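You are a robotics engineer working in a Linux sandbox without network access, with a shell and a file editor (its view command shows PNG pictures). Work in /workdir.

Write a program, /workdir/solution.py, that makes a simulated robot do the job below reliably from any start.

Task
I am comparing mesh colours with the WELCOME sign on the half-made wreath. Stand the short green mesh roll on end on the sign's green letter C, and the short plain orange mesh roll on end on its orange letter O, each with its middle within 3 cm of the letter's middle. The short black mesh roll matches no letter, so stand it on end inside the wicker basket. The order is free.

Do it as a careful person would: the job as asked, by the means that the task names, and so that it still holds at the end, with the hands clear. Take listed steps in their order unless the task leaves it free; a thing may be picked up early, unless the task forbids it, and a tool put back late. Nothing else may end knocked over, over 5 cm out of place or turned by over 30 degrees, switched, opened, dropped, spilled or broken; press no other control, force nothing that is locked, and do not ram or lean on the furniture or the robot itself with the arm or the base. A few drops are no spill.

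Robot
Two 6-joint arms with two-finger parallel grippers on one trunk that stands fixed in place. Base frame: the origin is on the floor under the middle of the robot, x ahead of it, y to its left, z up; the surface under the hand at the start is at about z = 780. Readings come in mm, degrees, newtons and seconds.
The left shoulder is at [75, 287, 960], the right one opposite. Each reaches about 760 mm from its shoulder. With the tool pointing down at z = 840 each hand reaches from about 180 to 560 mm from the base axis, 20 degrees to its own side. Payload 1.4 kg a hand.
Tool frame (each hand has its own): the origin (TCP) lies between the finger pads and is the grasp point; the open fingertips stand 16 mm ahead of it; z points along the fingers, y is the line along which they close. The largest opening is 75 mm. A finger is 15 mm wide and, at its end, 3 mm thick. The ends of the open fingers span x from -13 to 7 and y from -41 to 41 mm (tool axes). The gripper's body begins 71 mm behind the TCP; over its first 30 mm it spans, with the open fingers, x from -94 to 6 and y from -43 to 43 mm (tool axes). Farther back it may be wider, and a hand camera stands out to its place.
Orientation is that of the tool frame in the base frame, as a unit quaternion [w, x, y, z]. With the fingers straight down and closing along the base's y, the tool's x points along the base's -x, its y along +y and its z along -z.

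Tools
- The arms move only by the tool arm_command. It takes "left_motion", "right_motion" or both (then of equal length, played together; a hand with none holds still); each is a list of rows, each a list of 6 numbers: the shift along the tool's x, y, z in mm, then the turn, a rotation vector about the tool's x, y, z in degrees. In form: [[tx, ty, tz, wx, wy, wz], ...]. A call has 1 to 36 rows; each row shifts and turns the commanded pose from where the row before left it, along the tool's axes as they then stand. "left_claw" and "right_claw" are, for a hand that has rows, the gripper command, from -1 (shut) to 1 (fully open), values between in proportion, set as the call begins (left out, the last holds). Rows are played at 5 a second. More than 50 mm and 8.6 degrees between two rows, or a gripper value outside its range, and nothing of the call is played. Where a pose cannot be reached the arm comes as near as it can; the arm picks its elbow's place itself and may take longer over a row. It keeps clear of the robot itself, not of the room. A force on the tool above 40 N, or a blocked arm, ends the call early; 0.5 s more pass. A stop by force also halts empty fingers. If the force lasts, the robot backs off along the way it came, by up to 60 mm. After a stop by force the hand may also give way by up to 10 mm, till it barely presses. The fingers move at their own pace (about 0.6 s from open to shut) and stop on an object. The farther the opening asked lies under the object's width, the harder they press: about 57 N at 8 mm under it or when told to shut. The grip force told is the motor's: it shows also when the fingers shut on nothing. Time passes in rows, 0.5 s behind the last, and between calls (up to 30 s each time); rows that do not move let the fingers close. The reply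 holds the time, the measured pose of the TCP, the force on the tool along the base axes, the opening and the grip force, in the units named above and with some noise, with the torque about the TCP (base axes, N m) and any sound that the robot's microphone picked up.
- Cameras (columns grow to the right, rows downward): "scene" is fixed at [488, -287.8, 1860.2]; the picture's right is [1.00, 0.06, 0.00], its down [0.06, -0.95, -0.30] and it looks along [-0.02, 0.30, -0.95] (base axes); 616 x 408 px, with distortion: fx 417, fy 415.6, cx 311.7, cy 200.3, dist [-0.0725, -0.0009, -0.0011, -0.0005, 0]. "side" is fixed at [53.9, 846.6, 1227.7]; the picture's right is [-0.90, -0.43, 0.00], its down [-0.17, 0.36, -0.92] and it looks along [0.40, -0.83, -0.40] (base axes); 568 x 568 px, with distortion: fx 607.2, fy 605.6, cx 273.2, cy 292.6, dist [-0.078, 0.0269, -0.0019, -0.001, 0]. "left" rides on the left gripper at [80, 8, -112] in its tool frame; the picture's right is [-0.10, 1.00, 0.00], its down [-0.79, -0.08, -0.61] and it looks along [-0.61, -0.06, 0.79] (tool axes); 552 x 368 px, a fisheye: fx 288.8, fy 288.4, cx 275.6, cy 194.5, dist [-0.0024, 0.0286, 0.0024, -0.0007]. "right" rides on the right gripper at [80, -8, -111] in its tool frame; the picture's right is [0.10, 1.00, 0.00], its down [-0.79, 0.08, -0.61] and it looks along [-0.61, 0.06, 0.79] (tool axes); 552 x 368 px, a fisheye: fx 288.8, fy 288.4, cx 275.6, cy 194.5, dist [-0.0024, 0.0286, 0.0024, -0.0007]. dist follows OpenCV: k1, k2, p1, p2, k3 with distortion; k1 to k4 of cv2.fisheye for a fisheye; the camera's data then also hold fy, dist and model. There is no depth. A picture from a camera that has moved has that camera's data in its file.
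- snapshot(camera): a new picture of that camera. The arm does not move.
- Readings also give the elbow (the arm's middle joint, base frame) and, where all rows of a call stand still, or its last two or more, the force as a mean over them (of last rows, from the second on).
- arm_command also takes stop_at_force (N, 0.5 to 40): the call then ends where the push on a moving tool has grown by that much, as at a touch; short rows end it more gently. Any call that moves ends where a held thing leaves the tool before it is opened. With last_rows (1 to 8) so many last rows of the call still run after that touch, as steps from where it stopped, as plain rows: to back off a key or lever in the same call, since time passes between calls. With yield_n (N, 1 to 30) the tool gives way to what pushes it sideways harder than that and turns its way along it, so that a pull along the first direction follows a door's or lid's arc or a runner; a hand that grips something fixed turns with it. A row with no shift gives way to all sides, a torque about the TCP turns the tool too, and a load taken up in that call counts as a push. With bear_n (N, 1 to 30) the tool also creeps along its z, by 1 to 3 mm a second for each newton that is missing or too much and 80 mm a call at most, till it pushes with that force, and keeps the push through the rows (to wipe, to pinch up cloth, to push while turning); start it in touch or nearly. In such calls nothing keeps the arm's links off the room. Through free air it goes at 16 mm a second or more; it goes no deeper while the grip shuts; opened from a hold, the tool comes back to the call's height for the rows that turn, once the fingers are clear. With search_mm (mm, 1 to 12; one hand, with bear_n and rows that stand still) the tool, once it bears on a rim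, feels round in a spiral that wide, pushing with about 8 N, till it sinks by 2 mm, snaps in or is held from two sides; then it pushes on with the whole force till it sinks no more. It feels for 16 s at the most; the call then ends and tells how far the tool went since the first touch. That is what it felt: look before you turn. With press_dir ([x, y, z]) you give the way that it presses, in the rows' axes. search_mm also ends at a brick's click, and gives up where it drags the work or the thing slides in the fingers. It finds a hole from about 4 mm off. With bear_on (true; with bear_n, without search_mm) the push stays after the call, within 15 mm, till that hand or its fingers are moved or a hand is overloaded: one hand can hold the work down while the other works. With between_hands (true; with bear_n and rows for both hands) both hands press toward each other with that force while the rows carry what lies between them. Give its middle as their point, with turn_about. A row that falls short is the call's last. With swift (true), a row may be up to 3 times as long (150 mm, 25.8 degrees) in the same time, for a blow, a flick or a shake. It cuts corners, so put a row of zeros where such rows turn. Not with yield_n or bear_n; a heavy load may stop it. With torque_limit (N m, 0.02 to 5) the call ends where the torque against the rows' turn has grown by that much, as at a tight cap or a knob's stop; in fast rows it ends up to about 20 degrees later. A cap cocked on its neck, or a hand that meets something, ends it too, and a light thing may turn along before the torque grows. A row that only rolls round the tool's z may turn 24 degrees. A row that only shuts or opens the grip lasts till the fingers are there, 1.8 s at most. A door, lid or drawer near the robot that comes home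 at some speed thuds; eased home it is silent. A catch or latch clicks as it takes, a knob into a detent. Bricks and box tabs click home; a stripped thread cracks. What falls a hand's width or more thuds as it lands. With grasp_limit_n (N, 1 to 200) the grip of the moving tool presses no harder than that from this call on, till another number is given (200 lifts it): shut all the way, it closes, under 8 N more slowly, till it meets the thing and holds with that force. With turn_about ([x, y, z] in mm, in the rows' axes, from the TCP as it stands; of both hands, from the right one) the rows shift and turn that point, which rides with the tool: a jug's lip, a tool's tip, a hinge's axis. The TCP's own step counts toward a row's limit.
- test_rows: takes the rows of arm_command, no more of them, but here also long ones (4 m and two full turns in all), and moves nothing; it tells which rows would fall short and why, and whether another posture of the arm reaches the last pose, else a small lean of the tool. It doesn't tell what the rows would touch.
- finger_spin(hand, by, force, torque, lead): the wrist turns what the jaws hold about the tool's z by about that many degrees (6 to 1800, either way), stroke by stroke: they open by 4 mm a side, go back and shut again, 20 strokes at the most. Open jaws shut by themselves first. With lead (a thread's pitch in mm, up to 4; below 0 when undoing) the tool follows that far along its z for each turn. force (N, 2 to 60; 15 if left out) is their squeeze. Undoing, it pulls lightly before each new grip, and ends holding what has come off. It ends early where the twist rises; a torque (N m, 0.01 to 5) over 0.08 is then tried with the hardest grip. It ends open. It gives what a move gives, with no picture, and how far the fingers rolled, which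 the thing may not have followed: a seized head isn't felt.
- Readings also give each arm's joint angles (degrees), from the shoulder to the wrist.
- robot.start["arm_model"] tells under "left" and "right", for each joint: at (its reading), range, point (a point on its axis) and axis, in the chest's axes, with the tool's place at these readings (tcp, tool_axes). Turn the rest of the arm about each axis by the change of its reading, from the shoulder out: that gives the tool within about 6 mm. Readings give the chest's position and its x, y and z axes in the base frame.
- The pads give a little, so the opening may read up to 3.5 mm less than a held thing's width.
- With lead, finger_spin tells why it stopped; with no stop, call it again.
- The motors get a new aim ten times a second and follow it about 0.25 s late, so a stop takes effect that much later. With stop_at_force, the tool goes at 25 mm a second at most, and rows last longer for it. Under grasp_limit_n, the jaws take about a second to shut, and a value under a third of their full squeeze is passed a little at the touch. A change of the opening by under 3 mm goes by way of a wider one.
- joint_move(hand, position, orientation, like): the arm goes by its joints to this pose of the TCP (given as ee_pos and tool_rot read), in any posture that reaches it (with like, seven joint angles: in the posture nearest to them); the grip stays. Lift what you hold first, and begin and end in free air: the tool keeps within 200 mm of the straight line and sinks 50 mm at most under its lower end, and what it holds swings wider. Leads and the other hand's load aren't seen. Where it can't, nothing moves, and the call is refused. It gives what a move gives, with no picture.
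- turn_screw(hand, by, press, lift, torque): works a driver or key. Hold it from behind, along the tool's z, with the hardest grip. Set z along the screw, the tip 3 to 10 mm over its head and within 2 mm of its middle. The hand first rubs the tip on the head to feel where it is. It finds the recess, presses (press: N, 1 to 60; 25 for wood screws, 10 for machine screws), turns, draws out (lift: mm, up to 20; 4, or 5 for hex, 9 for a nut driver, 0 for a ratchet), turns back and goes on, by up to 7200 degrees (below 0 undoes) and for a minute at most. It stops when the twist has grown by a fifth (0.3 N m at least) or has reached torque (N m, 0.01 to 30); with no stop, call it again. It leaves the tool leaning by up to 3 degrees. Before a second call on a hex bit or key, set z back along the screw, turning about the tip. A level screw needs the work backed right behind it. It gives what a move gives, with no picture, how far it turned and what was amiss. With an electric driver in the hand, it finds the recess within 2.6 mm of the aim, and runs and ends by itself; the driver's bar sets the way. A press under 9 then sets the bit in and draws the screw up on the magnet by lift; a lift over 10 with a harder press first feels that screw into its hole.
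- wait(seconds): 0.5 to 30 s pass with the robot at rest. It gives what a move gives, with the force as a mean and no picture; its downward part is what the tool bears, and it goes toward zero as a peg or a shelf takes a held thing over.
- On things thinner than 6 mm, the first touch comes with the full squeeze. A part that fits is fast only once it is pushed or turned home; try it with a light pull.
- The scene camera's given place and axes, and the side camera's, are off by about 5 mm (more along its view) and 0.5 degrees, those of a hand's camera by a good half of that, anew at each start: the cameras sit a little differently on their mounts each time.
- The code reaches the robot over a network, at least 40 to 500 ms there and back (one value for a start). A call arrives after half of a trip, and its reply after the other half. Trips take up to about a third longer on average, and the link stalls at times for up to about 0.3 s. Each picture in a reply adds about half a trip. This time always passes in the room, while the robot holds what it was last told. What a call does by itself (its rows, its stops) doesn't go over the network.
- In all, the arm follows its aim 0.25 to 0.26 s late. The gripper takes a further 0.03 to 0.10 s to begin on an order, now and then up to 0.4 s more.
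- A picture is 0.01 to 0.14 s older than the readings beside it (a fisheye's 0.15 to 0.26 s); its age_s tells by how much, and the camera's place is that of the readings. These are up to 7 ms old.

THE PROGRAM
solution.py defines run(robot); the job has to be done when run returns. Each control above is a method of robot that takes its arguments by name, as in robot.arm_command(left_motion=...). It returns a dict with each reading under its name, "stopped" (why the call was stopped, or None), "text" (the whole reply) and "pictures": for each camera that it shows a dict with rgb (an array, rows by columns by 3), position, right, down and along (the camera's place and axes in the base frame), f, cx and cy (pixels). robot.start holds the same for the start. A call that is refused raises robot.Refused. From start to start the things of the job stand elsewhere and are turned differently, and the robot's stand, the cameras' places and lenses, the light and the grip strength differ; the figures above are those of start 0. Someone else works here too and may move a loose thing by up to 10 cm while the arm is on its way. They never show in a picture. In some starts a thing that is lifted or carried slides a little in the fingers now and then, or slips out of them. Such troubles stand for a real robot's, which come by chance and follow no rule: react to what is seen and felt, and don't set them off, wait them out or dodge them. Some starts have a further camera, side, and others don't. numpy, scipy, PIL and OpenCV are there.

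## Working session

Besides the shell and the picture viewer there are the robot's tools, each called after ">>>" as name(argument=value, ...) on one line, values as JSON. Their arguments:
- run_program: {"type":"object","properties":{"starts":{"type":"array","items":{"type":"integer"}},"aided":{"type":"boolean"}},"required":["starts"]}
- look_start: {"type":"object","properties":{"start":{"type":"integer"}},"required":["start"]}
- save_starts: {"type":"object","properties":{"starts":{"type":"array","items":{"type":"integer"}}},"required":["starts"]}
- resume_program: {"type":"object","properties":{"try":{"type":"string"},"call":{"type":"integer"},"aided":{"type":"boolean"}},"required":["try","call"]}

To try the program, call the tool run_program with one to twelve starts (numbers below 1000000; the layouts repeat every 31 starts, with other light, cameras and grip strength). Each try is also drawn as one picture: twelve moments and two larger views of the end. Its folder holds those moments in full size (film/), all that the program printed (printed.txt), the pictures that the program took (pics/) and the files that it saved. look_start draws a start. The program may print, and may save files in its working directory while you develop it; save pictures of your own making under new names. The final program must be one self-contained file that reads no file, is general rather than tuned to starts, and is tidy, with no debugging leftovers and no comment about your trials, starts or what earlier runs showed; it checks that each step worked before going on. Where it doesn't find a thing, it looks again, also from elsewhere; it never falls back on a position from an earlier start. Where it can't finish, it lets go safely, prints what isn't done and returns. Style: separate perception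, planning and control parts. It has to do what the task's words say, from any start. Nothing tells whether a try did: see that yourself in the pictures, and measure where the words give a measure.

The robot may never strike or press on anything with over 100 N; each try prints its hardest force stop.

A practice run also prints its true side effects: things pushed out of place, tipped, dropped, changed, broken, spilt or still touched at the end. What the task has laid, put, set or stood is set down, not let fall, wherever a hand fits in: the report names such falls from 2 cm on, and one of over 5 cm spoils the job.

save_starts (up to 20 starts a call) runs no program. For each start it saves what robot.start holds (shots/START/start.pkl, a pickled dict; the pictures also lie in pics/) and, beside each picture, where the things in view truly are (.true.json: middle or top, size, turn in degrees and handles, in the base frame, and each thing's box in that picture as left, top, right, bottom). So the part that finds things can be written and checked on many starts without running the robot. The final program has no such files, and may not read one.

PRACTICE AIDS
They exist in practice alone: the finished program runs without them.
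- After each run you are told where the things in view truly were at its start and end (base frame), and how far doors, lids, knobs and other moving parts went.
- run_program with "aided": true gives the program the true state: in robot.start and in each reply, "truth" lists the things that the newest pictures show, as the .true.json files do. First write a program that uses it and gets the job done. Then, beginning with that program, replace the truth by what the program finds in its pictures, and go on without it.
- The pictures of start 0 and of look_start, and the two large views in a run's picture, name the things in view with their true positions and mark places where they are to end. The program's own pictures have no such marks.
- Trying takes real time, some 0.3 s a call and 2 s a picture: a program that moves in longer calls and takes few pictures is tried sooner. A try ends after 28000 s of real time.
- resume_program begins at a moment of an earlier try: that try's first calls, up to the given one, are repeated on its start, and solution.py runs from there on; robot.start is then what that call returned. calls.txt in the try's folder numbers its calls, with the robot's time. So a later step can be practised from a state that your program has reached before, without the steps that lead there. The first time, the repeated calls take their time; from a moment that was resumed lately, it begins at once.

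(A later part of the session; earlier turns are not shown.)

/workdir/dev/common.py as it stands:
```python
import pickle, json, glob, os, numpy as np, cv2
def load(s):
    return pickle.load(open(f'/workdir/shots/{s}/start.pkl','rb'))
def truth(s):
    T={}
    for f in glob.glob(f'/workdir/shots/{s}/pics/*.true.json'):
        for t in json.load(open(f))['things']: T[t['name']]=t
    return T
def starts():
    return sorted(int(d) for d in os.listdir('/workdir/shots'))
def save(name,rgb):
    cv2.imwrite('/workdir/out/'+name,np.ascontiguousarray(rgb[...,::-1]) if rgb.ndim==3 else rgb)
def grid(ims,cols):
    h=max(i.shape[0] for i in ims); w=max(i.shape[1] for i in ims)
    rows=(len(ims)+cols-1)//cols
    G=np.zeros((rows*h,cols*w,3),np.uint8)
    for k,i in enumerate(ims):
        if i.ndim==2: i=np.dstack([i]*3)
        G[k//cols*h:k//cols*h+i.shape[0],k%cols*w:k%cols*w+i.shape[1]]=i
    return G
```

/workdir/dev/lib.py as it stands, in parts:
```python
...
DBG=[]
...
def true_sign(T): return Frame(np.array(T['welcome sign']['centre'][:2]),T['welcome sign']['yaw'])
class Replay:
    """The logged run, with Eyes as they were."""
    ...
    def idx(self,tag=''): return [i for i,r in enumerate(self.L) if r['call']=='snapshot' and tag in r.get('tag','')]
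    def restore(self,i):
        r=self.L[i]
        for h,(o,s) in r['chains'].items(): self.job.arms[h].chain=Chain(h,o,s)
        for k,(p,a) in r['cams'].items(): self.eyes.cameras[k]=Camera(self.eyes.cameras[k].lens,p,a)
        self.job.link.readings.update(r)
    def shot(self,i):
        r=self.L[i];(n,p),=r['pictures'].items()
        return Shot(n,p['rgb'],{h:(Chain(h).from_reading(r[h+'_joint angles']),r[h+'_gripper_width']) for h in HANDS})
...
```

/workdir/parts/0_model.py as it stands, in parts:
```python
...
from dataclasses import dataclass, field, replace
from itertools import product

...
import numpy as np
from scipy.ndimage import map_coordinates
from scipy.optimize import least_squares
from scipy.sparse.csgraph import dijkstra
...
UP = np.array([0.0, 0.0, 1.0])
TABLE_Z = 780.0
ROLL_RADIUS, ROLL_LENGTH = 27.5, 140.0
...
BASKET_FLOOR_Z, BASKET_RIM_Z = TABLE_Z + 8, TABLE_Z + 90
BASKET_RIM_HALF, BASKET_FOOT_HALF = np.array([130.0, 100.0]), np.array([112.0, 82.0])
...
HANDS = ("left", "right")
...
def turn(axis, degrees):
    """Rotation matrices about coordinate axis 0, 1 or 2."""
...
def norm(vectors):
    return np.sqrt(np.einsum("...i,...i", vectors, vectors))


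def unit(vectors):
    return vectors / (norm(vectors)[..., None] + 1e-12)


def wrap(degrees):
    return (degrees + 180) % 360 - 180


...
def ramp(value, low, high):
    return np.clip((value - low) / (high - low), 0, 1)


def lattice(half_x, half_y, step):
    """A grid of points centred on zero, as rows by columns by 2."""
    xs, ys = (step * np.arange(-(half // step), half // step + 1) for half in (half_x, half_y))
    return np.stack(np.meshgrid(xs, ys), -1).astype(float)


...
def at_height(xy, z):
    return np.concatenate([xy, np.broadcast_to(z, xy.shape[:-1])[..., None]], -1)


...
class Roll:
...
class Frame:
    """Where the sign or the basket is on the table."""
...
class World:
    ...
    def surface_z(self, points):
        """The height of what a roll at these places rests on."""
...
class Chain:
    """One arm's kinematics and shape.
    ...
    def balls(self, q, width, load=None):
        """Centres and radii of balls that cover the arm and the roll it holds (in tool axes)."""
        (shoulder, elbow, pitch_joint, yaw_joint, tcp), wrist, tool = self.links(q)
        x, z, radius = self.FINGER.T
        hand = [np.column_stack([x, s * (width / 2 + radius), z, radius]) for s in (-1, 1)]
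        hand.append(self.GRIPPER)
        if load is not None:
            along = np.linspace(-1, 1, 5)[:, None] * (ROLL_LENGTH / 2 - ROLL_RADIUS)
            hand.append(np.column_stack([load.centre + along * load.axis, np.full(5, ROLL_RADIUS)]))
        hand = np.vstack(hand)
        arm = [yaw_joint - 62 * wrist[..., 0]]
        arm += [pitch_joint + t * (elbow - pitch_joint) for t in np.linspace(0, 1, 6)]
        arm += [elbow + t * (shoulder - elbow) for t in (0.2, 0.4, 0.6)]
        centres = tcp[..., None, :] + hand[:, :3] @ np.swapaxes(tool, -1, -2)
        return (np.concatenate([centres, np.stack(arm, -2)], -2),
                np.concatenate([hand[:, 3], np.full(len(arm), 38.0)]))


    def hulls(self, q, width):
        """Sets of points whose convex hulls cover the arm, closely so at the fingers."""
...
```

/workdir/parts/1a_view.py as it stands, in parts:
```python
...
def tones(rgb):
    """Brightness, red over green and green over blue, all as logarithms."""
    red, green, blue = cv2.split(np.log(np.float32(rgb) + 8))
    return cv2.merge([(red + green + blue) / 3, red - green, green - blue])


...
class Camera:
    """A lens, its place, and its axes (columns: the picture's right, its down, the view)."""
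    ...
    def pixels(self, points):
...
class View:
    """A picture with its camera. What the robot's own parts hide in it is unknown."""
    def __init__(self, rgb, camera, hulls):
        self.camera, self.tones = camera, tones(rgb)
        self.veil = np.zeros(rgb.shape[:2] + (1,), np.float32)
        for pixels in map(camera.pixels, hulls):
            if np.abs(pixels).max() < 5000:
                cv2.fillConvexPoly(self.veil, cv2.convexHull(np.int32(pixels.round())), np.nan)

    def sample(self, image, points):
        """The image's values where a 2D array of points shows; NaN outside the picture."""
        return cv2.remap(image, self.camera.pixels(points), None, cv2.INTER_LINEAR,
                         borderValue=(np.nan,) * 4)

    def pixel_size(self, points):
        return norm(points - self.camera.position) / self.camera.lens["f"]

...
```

>>> run_program(starts=[62,64,65,67,68,69,70,71,72,73,74,75], aided=true)

```text
start 62: the program ran to its end; ended at 208 s after 152 calls; force stops 0; side effects: none; picture: runs/010_start62/film.png
truly, at the start (base frame, mm): narrow black mesh roll middle [447.0, -10.0, 850.0], turned -52.0 degrees; basket top [390.0, 309.0, 788.0], turned 110.0 degrees; narrow green mesh roll middle [390.0, -92.0, 850.0], turned 89.0 degrees; welcome sign middle [763.0, -28.0, 801.0], turned -84.0 degrees; narrow orange mesh roll middle [461.0, -304.0, 850.0], turned 127.0 degrees; sign face top [775.0, -149.0, 803.0], turned -85.0 degrees; narrow white mesh roll middle [385.0, -487.0, 850.0], turned -90.0 degrees; curl basket middle [390.0, 309.0, 825.0], turned 110.0 degrees
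truly, at the end (base frame, mm): narrow black mesh roll middle [397.0, 307.0, 858.0], turned 45.0 degrees; basket top [390.0, 309.0, 788.0], turned 110.0 degrees; narrow green mesh roll middle [757.0, -18.0, 873.0], turned 107.0 degrees; welcome sign middle [763.0, -28.0, 801.0], turned -84.0 degrees; narrow orange mesh roll middle [776.0, -102.0, 873.0], turned 146.0 degrees; sign face top [775.0, -149.0, 803.0], turned -85.0 degrees; narrow white mesh roll middle [385.0, -487.0, 850.0], turned -90.0 degrees; curl basket middle [390.0, 309.0, 825.0], turned 110.0 degrees
left to do []
cpu 18 s, 52 pictures

start 64: the program ran to its end; ended at 245 s after 156 calls; force stops 0; side effects: none; picture: runs/010_start64/film.png
truly, at the start (base frame, mm): narrow black mesh roll middle [444.0, -13.0, 850.0], turned 67.0 degrees; basket top [403.0, 413.0, 788.0], turned 11.0 degrees; narrow green mesh roll middle [313.0, 92.0, 850.0], turned 118.0 degrees; welcome sign middle [763.0, 72.0, 801.0], turned -84.0 degrees; narrow orange mesh roll middle [367.0, -170.0, 850.0], turned -92.0 degrees; sign face top [775.0, -49.0, 803.0], turned -85.0 degrees; curl basket middle [403.0, 413.0, 825.0], turned 11.0 degrees; narrow white mesh roll middle [385.0, -370.0, 850.0], turned -90.0 degrees
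truly, at the end (base frame, mm): narrow black mesh roll middle [405.0, 411.0, 858.0], turned 151.0 degrees; basket top [403.0, 413.0, 788.0], turned 11.0 degrees; narrow green mesh roll middle [760.0, 81.0, 873.0], turned 143.0 degrees; welcome sign middle [763.0, 72.0, 801.0], turned -84.0 degrees; narrow orange mesh roll middle [766.0, -5.0, 873.0], turned -62.0 degrees; sign face top [775.0, -49.0, 803.0], turned -85.0 degrees; narrow white mesh roll middle [385.0, -370.0, 850.0], turned -90.0 degrees; curl basket middle [403.0, 413.0, 825.0], turned 11.0 degrees
left to do []
cpu 18 s, 52 pictures

start 65: the simulator could not run this start; take another

start 67: the program ran to its end; ended at 211 s after 154 calls; force stops 0; side effects: none; picture: runs/010_start67/film.png
truly, at the start (base frame, mm): narrow black mesh roll middle [404.0, 194.0, 850.0], turned 162.0 degrees; basket top [218.0, 659.0, 788.0], turned 119.0 degrees; narrow green mesh roll middle [361.0, -11.0, 850.0], turned -25.0 degrees; welcome sign middle [713.0, 22.0, 801.0], turned -84.0 degrees; narrow orange mesh roll middle [371.0, -123.0, 850.0], turned 84.0 degrees; sign face top [724.0, -99.0, 803.0], turned -85.0 degrees; curl basket middle [218.0, 659.0, 825.0], turned 119.0 degrees; narrow white mesh roll middle [335.0, -401.0, 850.0], turned -90.0 degrees; flat striped mesh piece middle [562.0, 700.0, 782.0], its own corners [[467.0, 827.0, 787.0], [467.0, 573.0, 790.0], [657.0, 573.0, 790.0], [658.0, 827.0, 787.0]], 100% lying open
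truly, at the end (base frame, mm): narrow black mesh roll middle [222.0, 657.0, 858.0], turned -120.0 degrees; narrow green mesh roll middle [716.0, 28.0, 873.0], turned -31.0 degrees; welcome sign middle [713.0, 22.0, 801.0], turned -84.0 degrees; narrow orange mesh roll middle [720.0, -49.0, 873.0], turned 73.0 degrees; sign face top [724.0, -99.0, 803.0], turned -85.0 degrees; narrow white mesh roll middle [335.0, -401.0, 850.0], turned -90.0 degrees
left to do []
cpu 24 s, 52 pictures

start 68: the program ran to its end; ended at 244 s after 159 calls; force stops 0; side effects: none; picture: runs/010_start68/film.png
truly, at the start (base frame, mm): narrow black mesh roll middle [466.0, -73.0, 850.0], turned 14.0 degrees; basket top [392.0, 172.0, 788.0], turned 150.0 degrees; narrow green mesh roll middle [320.0, -145.0, 850.0], turned 179.0 degrees; welcome sign middle [763.0, -28.0, 801.0], turned -84.0 degrees; narrow orange mesh roll middle [439.0, -339.0, 850.0], turned 145.0 degrees; sign face top [774.0, -149.0, 803.0], turned -85.0 degrees; curl basket middle [392.0, 172.0, 825.0], turned 150.0 degrees; narrow white mesh roll middle [385.0, -505.0, 850.0], turned -90.0 degrees
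truly, at the end (base frame, mm): narrow black mesh roll middle [392.0, 170.0, 858.0], turned 31.0 degrees; basket top [392.0, 172.0, 788.0], turned 150.0 degrees; narrow green mesh roll middle [755.0, -19.0, 873.0], turned -157.0 degrees; welcome sign middle [763.0, -28.0, 801.0], turned -84.0 degrees; narrow orange mesh roll middle [771.0, -105.0, 873.0], turned 170.0 degrees; sign face top [774.0, -149.0, 803.0], turned -85.0 degrees; narrow white mesh roll middle [385.0, -505.0, 850.0], turned -90.0 degrees; curl basket middle [392.0, 172.0, 825.0], turned 150.0 degrees
left to do []
cpu 20 s, 52 pictures

start 69: the program ran to its end; ended at 222 s after 156 calls; force stops 0; side effects: none; picture: runs/010_start69/film.png
truly, at the start (base frame, mm): narrow black mesh roll middle [458.0, 41.0, 850.0], turned -169.0 degrees; basket top [376.0, 377.0, 788.0], turned -66.0 degrees; narrow green mesh roll middle [359.0, -10.0, 850.0], turned -47.0 degrees; welcome sign middle [763.0, 22.0, 801.0], turned -84.0 degrees; narrow orange mesh roll middle [354.0, -225.0, 850.0], turned 91.0 degrees; sign face top [774.0, -99.0, 803.0], turned -85.0 degrees; curl basket middle [376.0, 377.0, 825.0], turned -66.0 degrees; narrow white mesh roll middle [385.0, -407.0, 850.0], turned -90.0 degrees
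truly, at the end (base frame, mm): narrow black mesh roll middle [378.0, 375.0, 858.0], turned -151.0 degrees; basket top [376.0, 377.0, 788.0], turned -66.0 degrees; narrow green mesh roll middle [754.0, 31.0, 873.0], turned -28.0 degrees; welcome sign middle [763.0, 22.0, 801.0], turned -84.0 degrees; narrow orange mesh roll middle [774.0, -55.0, 873.0], turned 55.0 degrees; sign face top [774.0, -99.0, 803.0], turned -85.0 degrees; narrow white mesh roll middle [385.0, -407.0, 850.0], turned -90.0 degrees; curl basket middle [376.0, 377.0, 825.0], turned -66.0 degrees
left to do []
cpu 16 s, 52 pictures

start 70: the program ran to its end; ended at 231 s after 160 calls; force stops 0; side effects: none; picture: runs/010_start70/film.png
truly, at the start (base frame, mm): narrow black mesh roll middle [495.0, -29.0, 850.0], turned -59.0 degrees; basket top [376.0, 251.0, 788.0], turned 61.0 degrees; narrow green mesh roll middle [334.0, -33.0, 850.0], turned -70.0 degrees; welcome sign middle [763.0, -28.0, 801.0], turned -84.0 degrees; narrow orange mesh roll middle [446.0, -255.0, 850.0], turned -89.0 degrees; sign face top [774.0, -149.0, 803.0], turned -85.0 degrees; curl basket middle [376.0, 251.0, 825.0], turned 61.0 degrees; narrow white mesh roll middle [385.0, -451.0, 850.0], turned -90.0 degrees
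truly, at the end (base frame, mm): narrow black mesh roll middle [377.0, 251.0, 858.0], turned -35.0 degrees; basket top [376.0, 251.0, 788.0], turned 61.0 degrees; narrow green mesh roll middle [763.0, -16.0, 873.0], turned -88.0 degrees; welcome sign middle [763.0, -28.0, 801.0], turned -84.0 degrees; narrow orange mesh roll middle [772.0, -102.0, 873.0], turned -53.0 degrees; sign face top [774.0, -149.0, 803.0], turned -85.0 degrees; narrow white mesh roll middle [385.0, -451.0, 850.0], turned -90.0 degrees; curl basket middle [376.0, 251.0, 825.0], turned 61.0 degrees
left to do []
cpu 18 s, 52 pictures

start 71: the program ran to its end; ended at 200 s after 157 calls; force stops 0; side effects: none; picture: runs/010_start71/film.png
truly, at the start (base frame, mm): narrow black mesh roll middle [490.0, 173.0, 850.0], turned -26.0 degrees; basket top [692.0, 298.0, 788.0], turned -102.0 degrees; narrow green mesh roll middle [489.0, -84.0, 851.0], turned -57.0 degrees; welcome sign middle [802.0, -135.0, 801.0], turned -129.0 degrees; narrow orange mesh roll middle [359.0, 32.0, 850.0], turned -49.0 degrees; sign face top [725.0, -229.0, 803.0], turned -130.0 degrees; narrow white mesh roll middle [194.0, -209.0, 850.0], turned -135.0 degrees; small bowl middle [269.0, -523.0, 801.0], turned -135.0 degrees; plywood plaque middle [481.0, -509.0, 783.0], turned -131.0 degrees; bead jar lid middle [290.0, -651.0, 859.0], turned -135.0 degrees; bead jar middle [290.0, -651.0, 821.0], turned -135.0 degrees; paint dish middle [407.0, -633.0, 793.0], turned -135.0 degrees; sponge middle [170.0, -651.0, 796.0]
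truly, at the end (base frame, mm): narrow black mesh roll middle [692.0, 294.0, 858.0], turned -14.0 degrees; narrow green mesh roll middle [807.0, -124.0, 873.0], turned -77.0 degrees; welcome sign middle [802.0, -135.0, 801.0], turned -129.0 degrees; narrow orange mesh roll middle [758.0, -195.0, 873.0], turned -68.0 degrees; sign face top [725.0, -229.0, 803.0], turned -130.0 degrees; narrow white mesh roll middle [194.0, -209.0, 850.0], turned -135.0 degrees; small bowl middle [269.0, -523.0, 801.0], turned -135.0 degrees; bead jar lid middle [290.0, -651.0, 859.0], turned -135.0 degrees; plywood plaque middle [481.0, -509.0, 783.0], turned -131.0 degrees; bead jar middle [290.0, -651.0, 821.0], turned -135.0 degrees
left to do []
cpu 17 s, 52 pictures

start 72: the program ran to its end; ended at 234 s after 152 calls; force stops 0; side effects: none; picture: runs/010_start72/film.png
truly, at the start (base frame, mm): narrow black mesh roll middle [363.0, -249.0, 850.0], turned 97.0 degrees; basket top [425.0, 84.0, 788.0], turned 127.0 degrees; narrow green mesh roll middle [464.0, -265.0, 850.0], turned 90.0 degrees; welcome sign middle [813.0, -178.0, 801.0], turned -84.0 degrees; narrow orange mesh roll middle [352.0, -372.0, 850.0], turned 20.0 degrees; sign face top [824.0, -299.0, 803.0], turned -85.0 degrees; curl basket middle [425.0, 84.0, 825.0], turned 127.0 degrees
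truly, at the end (base frame, mm): narrow black mesh roll middle [422.0, 81.0, 858.0], turned 151.0 degrees; basket top [425.0, 84.0, 788.0], turned 127.0 degrees; narrow green mesh roll middle [803.0, -168.0, 873.0], turned 108.0 degrees; welcome sign middle [813.0, -178.0, 801.0], turned -84.0 degrees; narrow orange mesh roll middle [817.0, -255.0, 873.0], turned 75.0 degrees; sign face top [824.0, -299.0, 803.0], turned -85.0 degrees; curl basket middle [425.0, 84.0, 825.0], turned 127.0 degrees; narrow white mesh roll middle [435.0, -662.0, 850.0], turned -90.0 degrees
left to do []
cpu 17 s, 52 pictures

start 73: the program ran to its end; ended at 251 s after 153 calls; force stops 0; side effects: none; picture: runs/010_start73/film.png
truly, at the start (base frame, mm): narrow black mesh roll middle [413.0, 324.0, 850.0], turned 105.0 degrees; basket top [332.0, 651.0, 788.0], turned 97.0 degrees; narrow green mesh roll middle [295.0, 201.0, 850.0], turned -132.0 degrees; welcome sign middle [763.0, 172.0, 801.0], turned -84.0 degrees; narrow orange mesh roll middle [385.0, 108.0, 850.0], turned -90.0 degrees; sign face top [775.0, 51.0, 803.0], turned -85.0 degrees; narrow white mesh roll middle [385.0, -122.0, 850.0], turned -90.0 degrees; small bowl middle [660.0, -480.0, 801.0], turned -90.0 degrees; plywood plaque middle [800.0, -320.0, 783.0], turned -86.0 degrees; curl basket middle [332.0, 651.0, 825.0], turned 97.0 degrees; bead jar lid middle [765.0, -555.0, 859.0], turned -90.0 degrees; sponge middle [680.0, -640.0, 796.0]
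truly, at the end (base frame, mm): narrow black mesh roll middle [338.0, 650.0, 858.0], turned 152.0 degrees; narrow green mesh roll middle [766.0, 180.0, 873.0], turned -102.0 degrees; welcome sign middle [763.0, 172.0, 801.0], turned -84.0 degrees; narrow orange mesh roll middle [773.0, 92.0, 873.0], turned -137.0 degrees; sign face top [775.0, 51.0, 803.0], turned -85.0 degrees; narrow white mesh roll middle [385.0, -122.0, 850.0], turned -90.0 degrees; curl basket middle [332.0, 651.0, 825.0], turned 97.0 degrees
left to do []
cpu 20 s, 52 pictures

start 74: the program ran to its end; ended at 204 s after 152 calls; force stops 0; side effects: none; picture: runs/010_start74/film.png
truly, at the start (base frame, mm): narrow black mesh roll middle [349.0, 121.0, 850.0], turned -174.0 degrees; basket top [425.0, 341.0, 788.0], turned 75.0 degrees; narrow green mesh roll middle [419.0, -78.0, 850.0], turned 19.0 degrees; welcome sign middle [763.0, 72.0, 801.0], turned -84.0 degrees; narrow orange mesh roll middle [455.0, -248.0, 850.0], turned -88.0 degrees; sign face top [775.0, -49.0, 803.0], turned -85.0 degrees; curl basket middle [425.0, 341.0, 825.0], turned 75.0 degrees; narrow white mesh roll middle [385.0, -359.0, 850.0], turned -90.0 degrees
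truly, at the end (base frame, mm): narrow black mesh roll middle [427.0, 339.0, 858.0], turned -137.0 degrees; basket top [425.0, 341.0, 788.0], turned 75.0 degrees; narrow green mesh roll middle [764.0, 79.0, 873.0], turned 25.0 degrees; welcome sign middle [763.0, 72.0, 801.0], turned -84.0 degrees; narrow orange mesh roll middle [767.0, -8.0, 873.0], turned -64.0 degrees; sign face top [775.0, -49.0, 803.0], turned -85.0 degrees; narrow white mesh roll middle [385.0, -359.0, 850.0], turned -90.0 degrees; curl basket middle [425.0, 341.0, 825.0], turned 75.0 degrees
left to do []
cpu 19 s, 52 pictures

start 75: the program ran to its end; ended at 203 s after 151 calls; force stops 0; side effects: none; picture: runs/010_start75/film.png
truly, at the start (base frame, mm): narrow black mesh roll middle [418.0, 39.0, 850.0], turned 169.0 degrees; basket top [362.0, 459.0, 788.0], turned -116.0 degrees; narrow green mesh roll middle [314.0, 115.0, 850.0], turned -46.0 degrees; welcome sign middle [763.0, 22.0, 801.0], turned -84.0 degrees; narrow orange mesh roll middle [337.0, 17.0, 850.0], turned -91.0 degrees; sign face top [774.0, -99.0, 803.0], turned -85.0 degrees; narrow white mesh roll middle [385.0, -300.0, 850.0], turned -90.0 degrees; curl basket middle [362.0, 459.0, 825.0], turned -116.0 degrees
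truly, at the end (base frame, mm): narrow black mesh roll middle [363.0, 454.0, 858.0], turned -161.0 degrees; narrow green mesh roll middle [767.0, 29.0, 873.0], turned -9.0 degrees; welcome sign middle [763.0, 22.0, 801.0], turned -84.0 degrees; narrow orange mesh roll middle [775.0, -49.0, 873.0], turned -120.0 degrees; sign face top [774.0, -99.0, 803.0], turned -85.0 degrees; narrow white mesh roll middle [385.0, -300.0, 850.0], turned -90.0 degrees; curl basket middle [362.0, 459.0, 825.0], turned -116.0 degrees
left to do []
cpu 16 s, 52 pictures
```

```bash
cd /workdir/dev && cat > cu.py <<'E'
from lib import *
R=Replay(sys.argv[1])
ims=[cv2.resize(R.shot(i).rgb,None,fx=.6,fy=.6,interpolation=cv2.INTER_AREA) for i in R.idx('_close_up')]
ims=[im for k,im in enumerate(ims) if k%7 in (0,1,2,4,6)]
save('cu.png',grid(ims,5))
E
python3 cu.py 010_start72; cat > mv.py <<'E'
from lib import *
for d in sorted(glob.glob('/workdir/runs/'+sys.argv[1]+'*')):
    L=pickle.load(open(d+'/log.pkl','rb'))
    prev={}
    for i,r in enumerate(L):
        for k,t in r['true'].items():
            c=np.array(t.get('centre',t.get('top')))
            if k in prev and norm(c-prev[k])>8 and min(norm(c-r[h+'_ee_pos']) for h in HANDS)>70: print(d,i,k,prev[k],c)
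            prev[k]=c
E
python3 mv.py 010; grep -h grip ../runs/010*/out.txt | awk '{$1="";print}' | tr -d '[]' | awk '{if ($1*$1+$2*$2+$3*$3>100) print}'
```

```text
(no output)
```

View /workdir/out/cu.png

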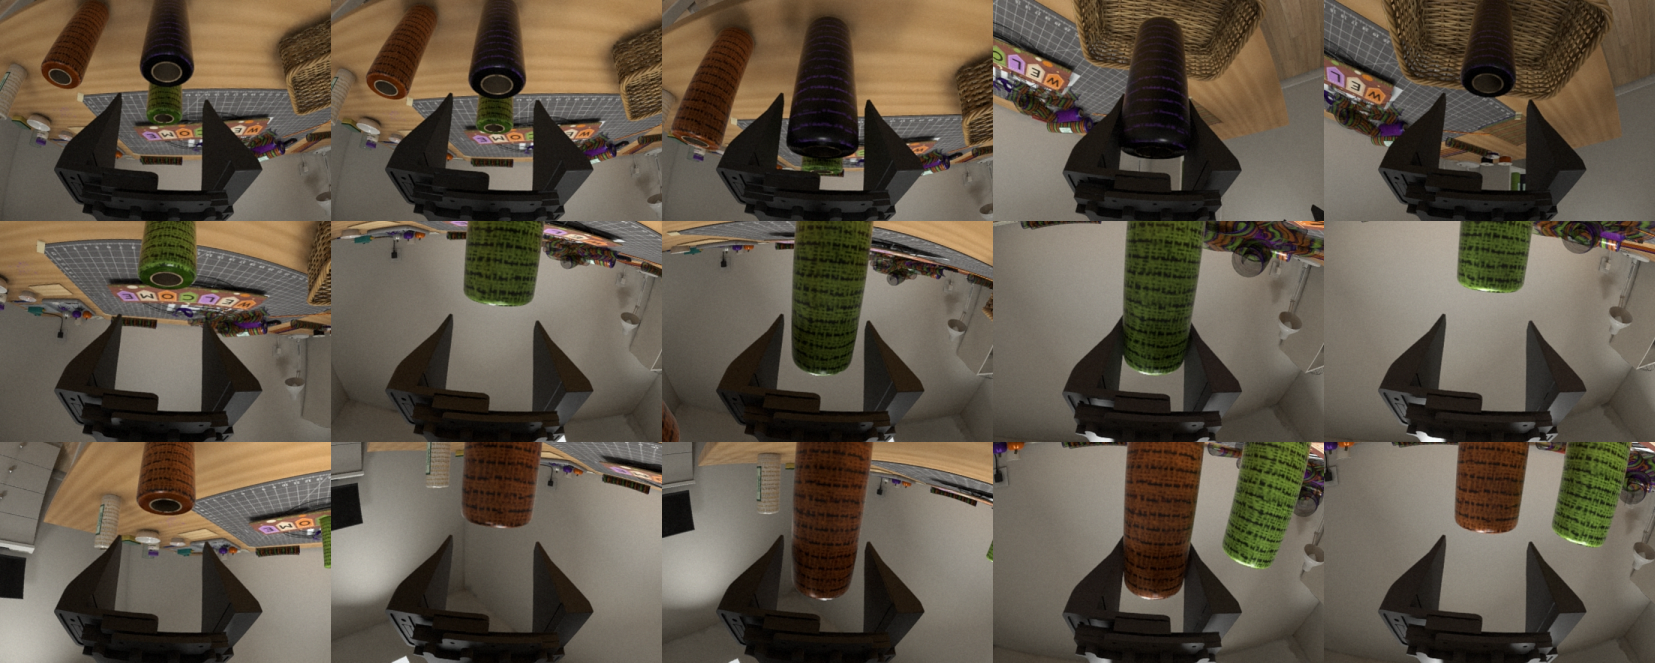

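```bash
cd /workdir && cat > parts/1b_things.py <<'E'


# --------------------------------------------------------------------------------------
# Perception: the rolls and the basket
# --------------------------------------------------------------------------------------

FILLET, CORE_RADIUS = 5.0, 14.2
# Points of a roll's outline: the share of the way from its middle to its side, and the place along it.
OUTLINE = np.array([(s, t) for s in (-1, 1) for t in np.linspace(-1, 1, 10)]
                   + [(s, t) for t in (-1, 1) for s in np.linspace(-0.8, 0.8, 7)]) * [1, ROLL_LENGTH / 2 - FILLET]


def likeness(tones, kind):
    """How much each pixel looks like a colour of mesh, or like wicker, from 0 to 1."""
    brightness, red, yellow = cv2.split(tones)
    shade = np.percentile(brightness, 75) - brightness
    if kind == "green":
        return ramp(0.58 * yellow - 0.81 * red, 0.1, 0.3)
    if kind == "orange":
        return ramp(red, 0.36, 0.52) * ramp(yellow, 0.25, 0.45)
    if kind == "black":
        return ramp(shade, 0.6, 1.1) * ramp(yellow, 0.35, 0.15)
    if kind == "white":
        return ramp(shade, 0.8, 0.5) * ramp(np.hypot(red - 0.1, yellow - 0.15), 0.25, 0.1)
    grain = cv2.medianBlur(cv2.blur(np.abs(brightness - cv2.medianBlur(brightness, 5)), (3, 3)), 5)
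    return ramp(grain, 0.015, 0.045) * cv2.blur(ramp(np.hypot(red - 0.28, 0.7 * yellow - 0.3), 0.24, 0.14), (5, 5))


def own_axes(axes, toward):
    """Frames (as rows) with the third axis given and the first turned toward something."""
    side = unit(np.cross(axes, toward))
    return np.stack([np.cross(side, axes), side, axes], -2)


def roll_outlines(eyes):
    """Points on a roll's outline, and the normals there, for eyes at (distance, 0, height) in its frame."""
    distance, height, (share, along) = eyes[:, :1], eyes[:, 2:], OUTLINE.T
    graze = np.arccos(ROLL_RADIUS / np.maximum(distance, ROLL_RADIUS))
    around = np.where((height - along) * along > 0, np.pi - share * (np.pi - graze), share * graze)
    outward = np.stack([np.cos(around), np.sin(around)], -1)
    normals = unit(at_height(outward, (ROLL_RADIUS - distance * outward[..., 0]) / (height - along + 1e-9)))
    return at_height((ROLL_RADIUS - FILLET) * outward, along) + FILLET * normals, normals


def roll_terms(view, colour, guesses, slack):
    centres, image = guesses[:, None, :3], view.features(colour)
    to_eye = view.camera.position - guesses[:, :3]
    frames = own_axes(unit(guesses[:, 3:]), to_eye)
    eyes = np.einsum("nij,nj->ni", frames, to_eye)
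    slack = np.maximum(slack, 1.2 * view.pixel_size(centres))[..., None]
    points, normals = roll_outlines(eyes)
    inside, outside = (view.sample(image, centres + (points + side * normals) @ frames) for side in (-slack, slack))
    step = np.nan_to_num(inside - outside)
    edge = ramp(norm(step[..., 1:] * [1, 2, 2]), 0.05, 0.35)
    circle = turn(2, np.arange(0, 360, 45.0))[:, :2, 0]
    end = centres + np.copysign(ROLL_LENGTH / 2, eyes[:, 2:, None]) * frames[:, 2:]
    hole, core, mesh = (view.sample(image, end + radius * circle @ frames[:, :2]) for radius in (8, CORE_RADIUS, 21))
    facing = ramp((np.abs(eyes[:, 2]) - ROLL_LENGTH / 2) / norm(eyes), 0.15, 0.8)
    ring = np.clip(3 * (core[..., 1] - hole[..., 1]), -1, 1)
    return np.stack([step[..., 0].mean(1), edge.mean(1), facing * np.nan_to_num(mesh[..., 0]).mean(1),
                     facing * np.nan_to_num(ring).mean(1), np.isfinite((inside + outside)[..., 0]).mean(1)], -1)


WEIGHTS = np.array([1, 0.3, 0.2, 0.3, 0])
def roll_evidence(views, colour, guesses, slack):
    return sum(roll_terms(view, colour, guesses, slack) @ WEIGHTS for view in views)


def climb(evidence, start, spread, slacks):
    """The guess near a start with the most evidence, by sampling ever closer round the best ones."""
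    random = np.random.default_rng(0)
    best = 1.3 * random.normal(size=(400, len(start)))
    for slack in slacks:
        steps = random.multivariate_normal(best.mean(0), 1.4 * np.cov(best.T), 400)
        scores = evidence(start + steps * spread, slack) - 0.004 * norm(steps) ** 2
        best = steps[np.argsort(scores)[-40:]]
    found = start + best.mean(0) * spread
    return found, evidence(found[None], slacks[-1])[0]


def search(evidence, guesses, spread, slacks):
    """Climb from the few best guesses that lie apart, and give the best result."""
    scores = np.concatenate([evidence(part, slacks[0]) for part in np.array_split(guesses, 8)])
    found = []
    for _ in range(4):
        start = guesses[scores.argmax()]
        scores[norm(guesses[:, :2] - start[:2]) < 40] = -np.inf
        found.append(climb(evidence, start, spread, slacks))
    DBG.append(found)
    return max(found, key=lambda item: item[1])


def within_reach(step):
    xy = lattice(420, 900, step).reshape(-1, 2) + [540, 0]
    return xy[np.min([norm(xy - Chain(hand).base[:2]) for hand in HANDS], 0) < 840]


def fit_roll(views, colour, near, spread, slacks=(9, 7, 5, 3.5, 2.5, 1.7, 1.2, 1)):
    found, score = climb(partial(roll_evidence, views, colour), np.append(near.centre, near.axis), spread, slacks)
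    return Roll(found[:3], unit(found[3:])), score


def find_roll(views, colour, world):
    xy = within_reach(10)
    centres = at_height(xy, world.surface_z(xy) + ROLL_LENGTH / 2)
    guesses = np.hstack([centres, np.tile(UP, (len(xy), 1))])
    found, score = search(partial(roll_evidence, views, colour), guesses, [6, 6, 2, 0, 0, 0], (9, 6, 4, 4))
    return Roll(found[:3], unit(found[3:])), score


def basket_evidence(views, guesses, slack):
    """For guesses (x, y, yaw): how much wicker shows inside the basket's outline and not round it."""
    border = lattice(3, 2, 1).reshape(-1, 2) / [3, 2]
    border = border[(np.abs(border) == 1).sum(1) == 1]

    def wicker(view, half, z):
        xy = guesses[:, None, :2] + half * border @ turn(2, -guesses[:, 2])[:, :2, :2]
        return view.sample(view.features("wicker"), at_height(xy, z))[..., 0]

    total = 0
    for view in views:
        inside = (2 * wicker(view, BASKET_RIM_HALF - slack, BASKET_RIM_Z - 5)
                  + wicker(view, BASKET_FOOT_HALF - slack, TABLE_Z) + wicker(view, BASKET_FOOT_HALF / 2, TABLE_Z + 45)) / 4
        outside = np.minimum(wicker(view, BASKET_RIM_HALF + slack, BASKET_RIM_Z + slack / 2),
                             wicker(view, BASKET_RIM_HALF + slack, TABLE_Z))
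        total += np.nan_to_num(inside - outside).mean(1)
    return total


def find_basket(views):
    guesses = np.vstack([at_height(within_reach(25), yaw) for yaw in range(0, 180, 20)])
    found, score = search(partial(basket_evidence, views), guesses, [20, 20, 15], (25, 18, 12, 9, 9))
    return Frame(found[:2], found[2]), score
E
python3 - <<'E'
p='/workdir/parts/0_model.py';s=open(p).read()
s=s.replace("from itertools import product","from functools import partial\nfrom itertools import product").replace("from scipy.ndimage import map_coordinates\n","")
s=s.replace("38.0)]))\n\n\n    def hulls","38.0)]))\n\n    def hulls")
open(p,'w').write(s)
p='/workdir/parts/1a_view.py';s=open(p).read()
s=s.replace("self.camera, self.tones = camera, tones(rgb)","self.camera, self.tones, self.maps = camera, tones(rgb), {}")
s=s.replace("""    def pixel_size(self""","""    def features(self, kind):
        \"\"\"An image of the likeness to a kind of thing, and of the tones.\"\"\"
        if kind not in self.maps:
            self.maps[kind] = np.float32(np.dstack([likeness(self.tones, kind), self.tones]) + self.veil)
        return self.maps[kind]

    def pixel_size(self""")
open(p,'w').write(s)
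E
cd dev && cat > mkdata.py <<'E'
from lib import *
# surveys and close-ups of logged runs, as plain data
S,C=[],[]
for d in sorted(sum([glob.glob('/workdir/runs/'+a) for a in sys.argv[1:]],[])):
    if not os.path.exists(d+'/log.pkl'): continue
    R=Replay(os.path.basename(d)); groups={}
    def raw(i):
        R.restore(i); sh=R.shot(i); v=R.view(i); lens={k:x for k,x in v.camera.lens.items() if k!='rgb'}
        return dict(name=sh.name,rgb=sh.rgb,lens=lens,pos=v.camera.position,axes=v.camera.axes,veil=np.isnan(v.veil),
                    pose=R.job.arms[sh.name].pose if sh.name in HANDS else None)
    for i in R.idx(''):
        if R.L[i]['tag']=='' and 'side' not in R.L[i]['pictures']: groups.setdefault(R.L[i]['group'],[]).append(i)
    for g in groups.values():
        if len(g)==3: S.append(dict(run=R.run,i=g[0],views=[raw(i) for i in g],true=R.L[g[-1]]['true']))
    for k,i in enumerate(R.idx('close_up')):
        C.append(dict(run=R.run,i=i,k=k%7,view=raw(i),true=R.L[i]['true'],colour=R.L[i]['colour']))
pickle.dump(S,open('/workdir/out/surveys.pkl','wb'));pickle.dump(C,open('/workdir/out/close.pkl','wb'));print(len(S),len(C))
E
cat >> lib.py <<'E'
def mkview(r):
    v=View(r['rgb'],Camera(r['lens'],r['pos'],r['axes']),[]);v.veil[r['veil']]=np.nan;v.rgb=r['rgb'];v.name=r['name'];return v
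def true_roll(T,c):
    t=T.get(f'narrow {c} mesh roll')
    return t and Roll(np.array(t['centre']),UP if t['tilt']<25 or t['tilt']>155 else turn(2,t['yaw'])[:,0])
def true_world(T):
    return World(true_sign(T),Frame(np.array(T['basket']['top'][:2]),T['basket']['yaw']),{c:true_roll(T,c) for c in ['green','orange','black','white'] if true_roll(T,c)})
def draw_roll(im,v,r,col,s=1):
    F=own_axes(r.axis[None],(v.camera.position-r.centre)[None]);p,_=roll_outlines(np.einsum('nij,j->ni',F,v.camera.position-r.centre))
    for u in v.camera.pixels(r.centre+p[0]@F[0]):
        if abs(u).max()<3000: cv2.circle(im,tuple(np.int32(((u+.5)*s-.5).round()).tolist()),1,col,-1)
E
python3 mkdata.py '009*' '010*'; cat > t_surv.py <<'E'
from lib import *
S=pickle.load(open('/workdir/out/surveys.pkl','rb'))
what=sys.argv[1].split(',');sel=eval(sys.argv[2]) if len(sys.argv)>2 else range(len(S))
res={k:[] for k in what};t0=time.time()
for n in sel:
    s=S[n];V=[mkview(r) for r in s['views']];W=true_world(s['true'])
    for c in what:
        if c=='basket':
            b,sc=find_basket(V);tr=W.basket.origin;e=np.r_[b.origin-tr,wrap(2*(b.yaw-W.basket.yaw))/2]
        else:
            if c not in W.rolls: continue
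            r,sc=find_roll(V,c,W);tr=W.rolls[c].centre[:2];e=r.centre-W.rolls[c].centre
        far=[(x[1],x[0][:2]) for x in DBG[-1] if norm(x[0][:2]-tr)>(100 if c=='basket' else 30)] or [(0,0)]
        f=max(far,key=lambda x:x[0])
        res[c].append((*e,sc,f[0]))
        if norm(e)>14 or sc-f[0]<.3: print(n,s['run'],c,e,'%.2f %.2f'%(sc,f[0]),f[1],tr)
np.set_printoptions(precision=2)
for c,r in res.items():
    r=np.array(r);print(c,'med',np.median(r,0),'sd',r.std(0),'min',r.min(0)[3],'maxfalse',r.max(0)[4])
print((time.time()-t0)/len(sel))
E
python3 t_surv.py green,orange,black,white,basket "range(0,69,3)"
```

```text
69 364
0 009_start1 white [ 377.9  193.2   16.9] 2.01 2.01 [ 812.9 -302.8] [ 435. -496.]
3 009_start1 white [ 382.7  190.2   16.1] 2.10 2.10 [ 817.7 -305.8] [ 435. -496.]
6 009_start22 white [ 489.7  267.3   21.6] 1.17 1.17 [ 856.7 -282.7] [ 367. -550.]
9 009_start26 white [-5.5 -8.3 -2.3] 1.28 1.22 [ 695.7   55.1] [ 367. -450.]
9 009_start26 basket [-7.1 -1.1 14.3] 1.90 0.00 0 [ 335.  270.]
15 009_start29 black [ 4.  -1.1 -1. ] 1.46 1.27 [ 831.8  339.4] [ 428.  532.]
18 009_start30 white [ 2.   7.6 -1.4] 1.82 1.57 [ 802.9 -166.9] [ 414. -197.]
21 009_start4 basket [-13.7   6.9  10.7] 1.42 0.00 0 [ 422.  364.]
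24 009_start4 black [-2.  -6.  -3.9] 1.10 1.06 [ 207.5 -276.3] [ 427.  363.]
24 009_start4 basket [-14.1   5.3  -0.1] 1.33 0.00 0 [ 422.  364.]
27 010_start62 white [ 347.7  491.4   27.3] 1.48 1.48 [ 732.7    4.4] [ 385. -487.]
30 010_start64 black [ -93.7 -323.8   -9.2] 1.41 1.41 [ 311.3   87.2] [ 405.  411.]
30 010_start64 white [ 381.1  312.8   17.2] 1.72 1.72 [766.1 -57.2] [ 385. -370.]
33 010_start67 white [ 350.6  542.5   24.5] 1.94 1.94 [ 685.6  141.5] [ 335. -401.]
36 010_start67 black [ 602.5 -456.7   -4.1] 1.37 1.37 [ 824.5  200.3] [ 222.  657.]
36 010_start67 white [ 350.5  542.4   24.5] 1.85 1.85 [ 685.5  141.4] [ 335. -401.]
39 010_start68 white [ 356.2  602.9   16.5] 2.31 2.31 [ 741.2   97.9] [ 385. -505.]
42 010_start69 black [ -19.  -393.8  -14.4] 1.35 1.35 [359.  -18.8] [ 378.  375.]
42 010_start69 white [ 348.8  527.5   23.8] 1.67 1.67 [ 733.8  120.5] [ 385. -407.]
42 010_start69 basket [ 6.2 -9.6 -9.2] 1.59 0.00 0 [ 376.  377.]
45 010_start70 white [ 345.2  542.    21.6] 1.94 1.94 [ 730.2   91. ] [ 385. -451.]
48 010_start70 white [ 344.9  541.8   22.3] 1.93 1.93 [ 729.9   90.8] [ 385. -451.]
51 010_start71 black [-4.7 14.4 -3.7] 2.33 1.14 [ 458.3  221.4] [ 490.  173.]
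51 010_start71 white [-5.4 15.2  2.3] 1.99 1.50 [ 858.8 -227.6] [ 194. -209.]
54 010_start72 white [ 376.6  353.9   11.5] 2.07 2.07 [ 811.6 -308.1] [ 435. -662.]
60 010_start73 black [ 1.5  6.3 -6.1] 1.48 1.31 [ 383.4 -121.5] [ 338.  650.]
63 010_start74 white [ 348.6  549.3   19.5] 1.77 1.77 [ 733.6  190.3] [ 385. -359.]
66 010_start75 black [-5.1 -2.1 -2.6] 1.10 0.87 [135.7 -33.5] [ 363.  454.]
green med [-1.6  -1.53 -1.15  3.22  1.53] sd [ 3.65  3.48  3.    0.58  0.24] min 2.291071137970367 maxfalse 1.981841533893441
orange med [-0.37  0.32 -1.74  2.66  1.3 ] sd [ 3.32  3.77  3.01  0.5   0.34] min 1.8493792965392486 maxfalse 1.9054249090157072
black med [ 0.84 -1.05 -3.42  1.95  1.19] sd [ 125.43  133.67    3.68    0.46    0.14] min 1.0964257516897387 maxfalse 1.4671066837223994
white med [ 345.19  193.22   16.14    1.94    1.72] sd [ 187.01  241.36   10.85    0.48    0.31] min 1.1686423881198602 maxfalse 2.3130871109488584
basket med [ 0.98  0.81 -0.24  1.59  0.  ] sd [ 6.7   5.35  4.95  0.41  0.  ] min 1.0464305877685547 maxfalse 0.0
4.36519541947738
```

```bash
cd /workdir/dev && cat > lk.py <<'E'
from lib import *
S=pickle.load(open('/workdir/out/surveys.pkl','rb'))
c=sys.argv[1];ims=[]
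for n in eval(sys.argv[2]):
    s=S[n];W=true_world(s['true'])
    for r in s['views']:
        v=mkview(r);p=W.rolls[c].centre if c!='wicker' else np.r_[W.basket.origin,830]
        u=v.camera.pixels(p);h=int((110 if c!='wicker' else 260)/v.pixel_size(p))
        M=np.float32([[h/100,0,u[0]-h],[0,h/100,u[1]-h]])
        for im in (r['rgb'],np.uint8(255*likeness(v.tones,c))):
            ims.append(cv2.warpAffine(im,M,(200,200),flags=cv2.WARP_INVERSE_MAP|cv2.INTER_LINEAR))
save('lk.png',grid(ims,6))
E
python3 lk.py black "[15,24,30,36,42,66]"
```

```text
(no output)
```

View /workdir/out/lk.png

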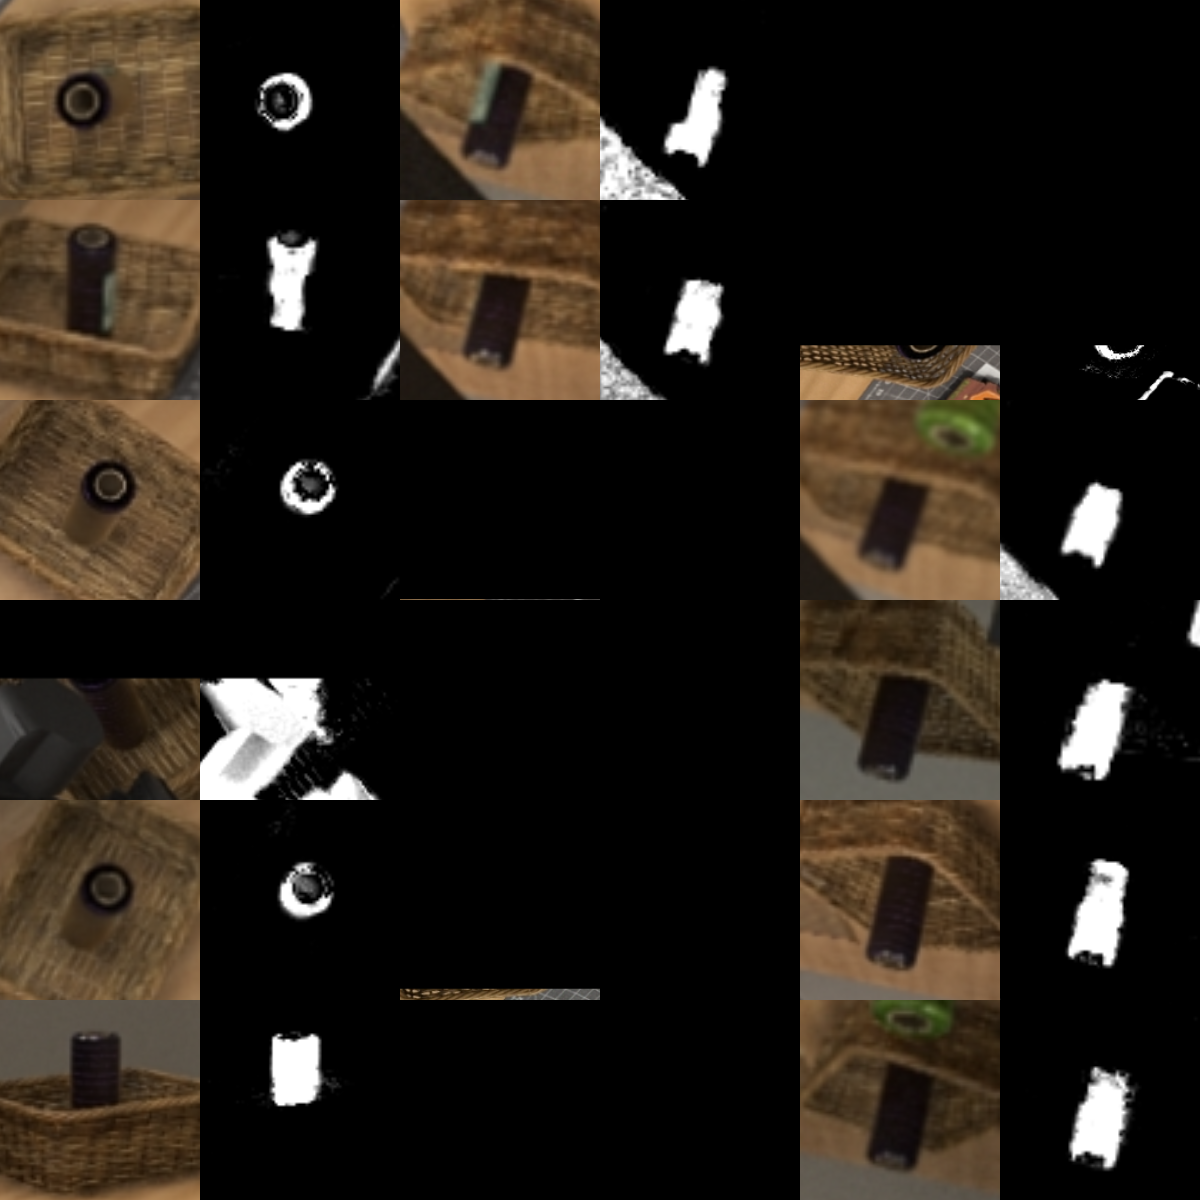

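```bash
cd /workdir/dev && python3 - <<'E'
from lib import *
S=pickle.load(open('/workdir/out/surveys.pkl','rb'))
seen=set();ims=[]
for s in S:
    if s['run'] in seen: continue
    seen.add(s['run']);r=s['views'][0];print(s['run'],r['name'],r['pos'],r['axes'][:,2]*100,r['rgb'].shape,r['lens']['f'])
    if s['run'][:3]=='010': ims.append(cv2.resize(r['rgb'],None,fx=.65,fy=.65,interpolation=cv2.INTER_AREA))
save('sc.png',grid(ims,4))
print([(s,np.round(load(s)['pictures']['scene']['position']).tolist()) for s in starts() if load(s)['pictures']['scene']['along'][2]>-.85])
E
```

```text
009_start1 scene [ 554.7 -290.2 1917.3] [ -3.9  16.2 -98.6] (408, 616, 3) 419.0
009_start22 scene [  915.6   706.   1431.7] [-41.7 -74.  -52.8] (408, 616, 3) 485.4
009_start26 scene [ 1023.2   660.8  1459.1] [-57.3 -61.8 -53.8] (408, 616, 3) 482.7
009_start29 scene [  297.2   339.6  1928. ] [ 14.3 -16.9 -97.5] (408, 616, 3) 353.7
009_start30 scene [ 586.8  -26.  2000.9] [ -3.8   1.4 -99.9] (408, 616, 3) 413.7
009_start4 scene [ 1007.6 -1045.5  2070.5] [-31.8  64.5 -69.5] (408, 616, 3) 522.2
010_start62 scene [ 524.6 -522.1 1733.1] [ -5.5  54.  -84. ] (408, 616, 3) 420.0
010_start64 scene [  502.3    21.   1941.3] [ -7.3   7.  -99.5] (408, 616, 3) 348.1
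010_start67 scene [  431.8    15.2  2020.6] [  2.   11.5 -99.3] (408, 616, 3) 522.2
010_start68 scene [  534.2    34.6  2240.1] [ -2.1  -8.  -99.7] (408, 616, 3) 522.2
010_start69 scene [ 566.7 -100.3 2276.7] [ -8.3   6.5 -99.4] (408, 616, 3) 477.7
010_start70 scene [  357.1    14.8  1932.4] [  7.3   1.2 -99.7] (408, 616, 3) 387.5
010_start71 scene [  399.1   141.   1922.9] [ 17.   -4.9 -98.4] (408, 616, 3) 413.1
010_start72 scene [ 607.7 -363.  1901.5] [ -9.7  15.2 -98.4] (408, 616, 3) 400.5
010_start73 scene [ 428.4  -38.  1977.8] [  1.5  31.5 -94.9] (408, 616, 3) 444.7
010_start74 scene [ 539.6   -0.6 1896.6] [ -6.7   4.2 -99.7] (408, 616, 3) 377.0
010_start75 scene [ 949.6 -722.9 1112. ] [-47.2  84.2 -26.1] (408, 616, 3) 478.1
[(4, [1008.0, -1046.0, 2070.0]), (16, [688.0, -1441.0, 2042.0]), (18, [596.0, -581.0, 1698.0]), (22, [916.0, 706.0, 1432.0]), (26, [1023.0, 661.0, 1459.0])]
```

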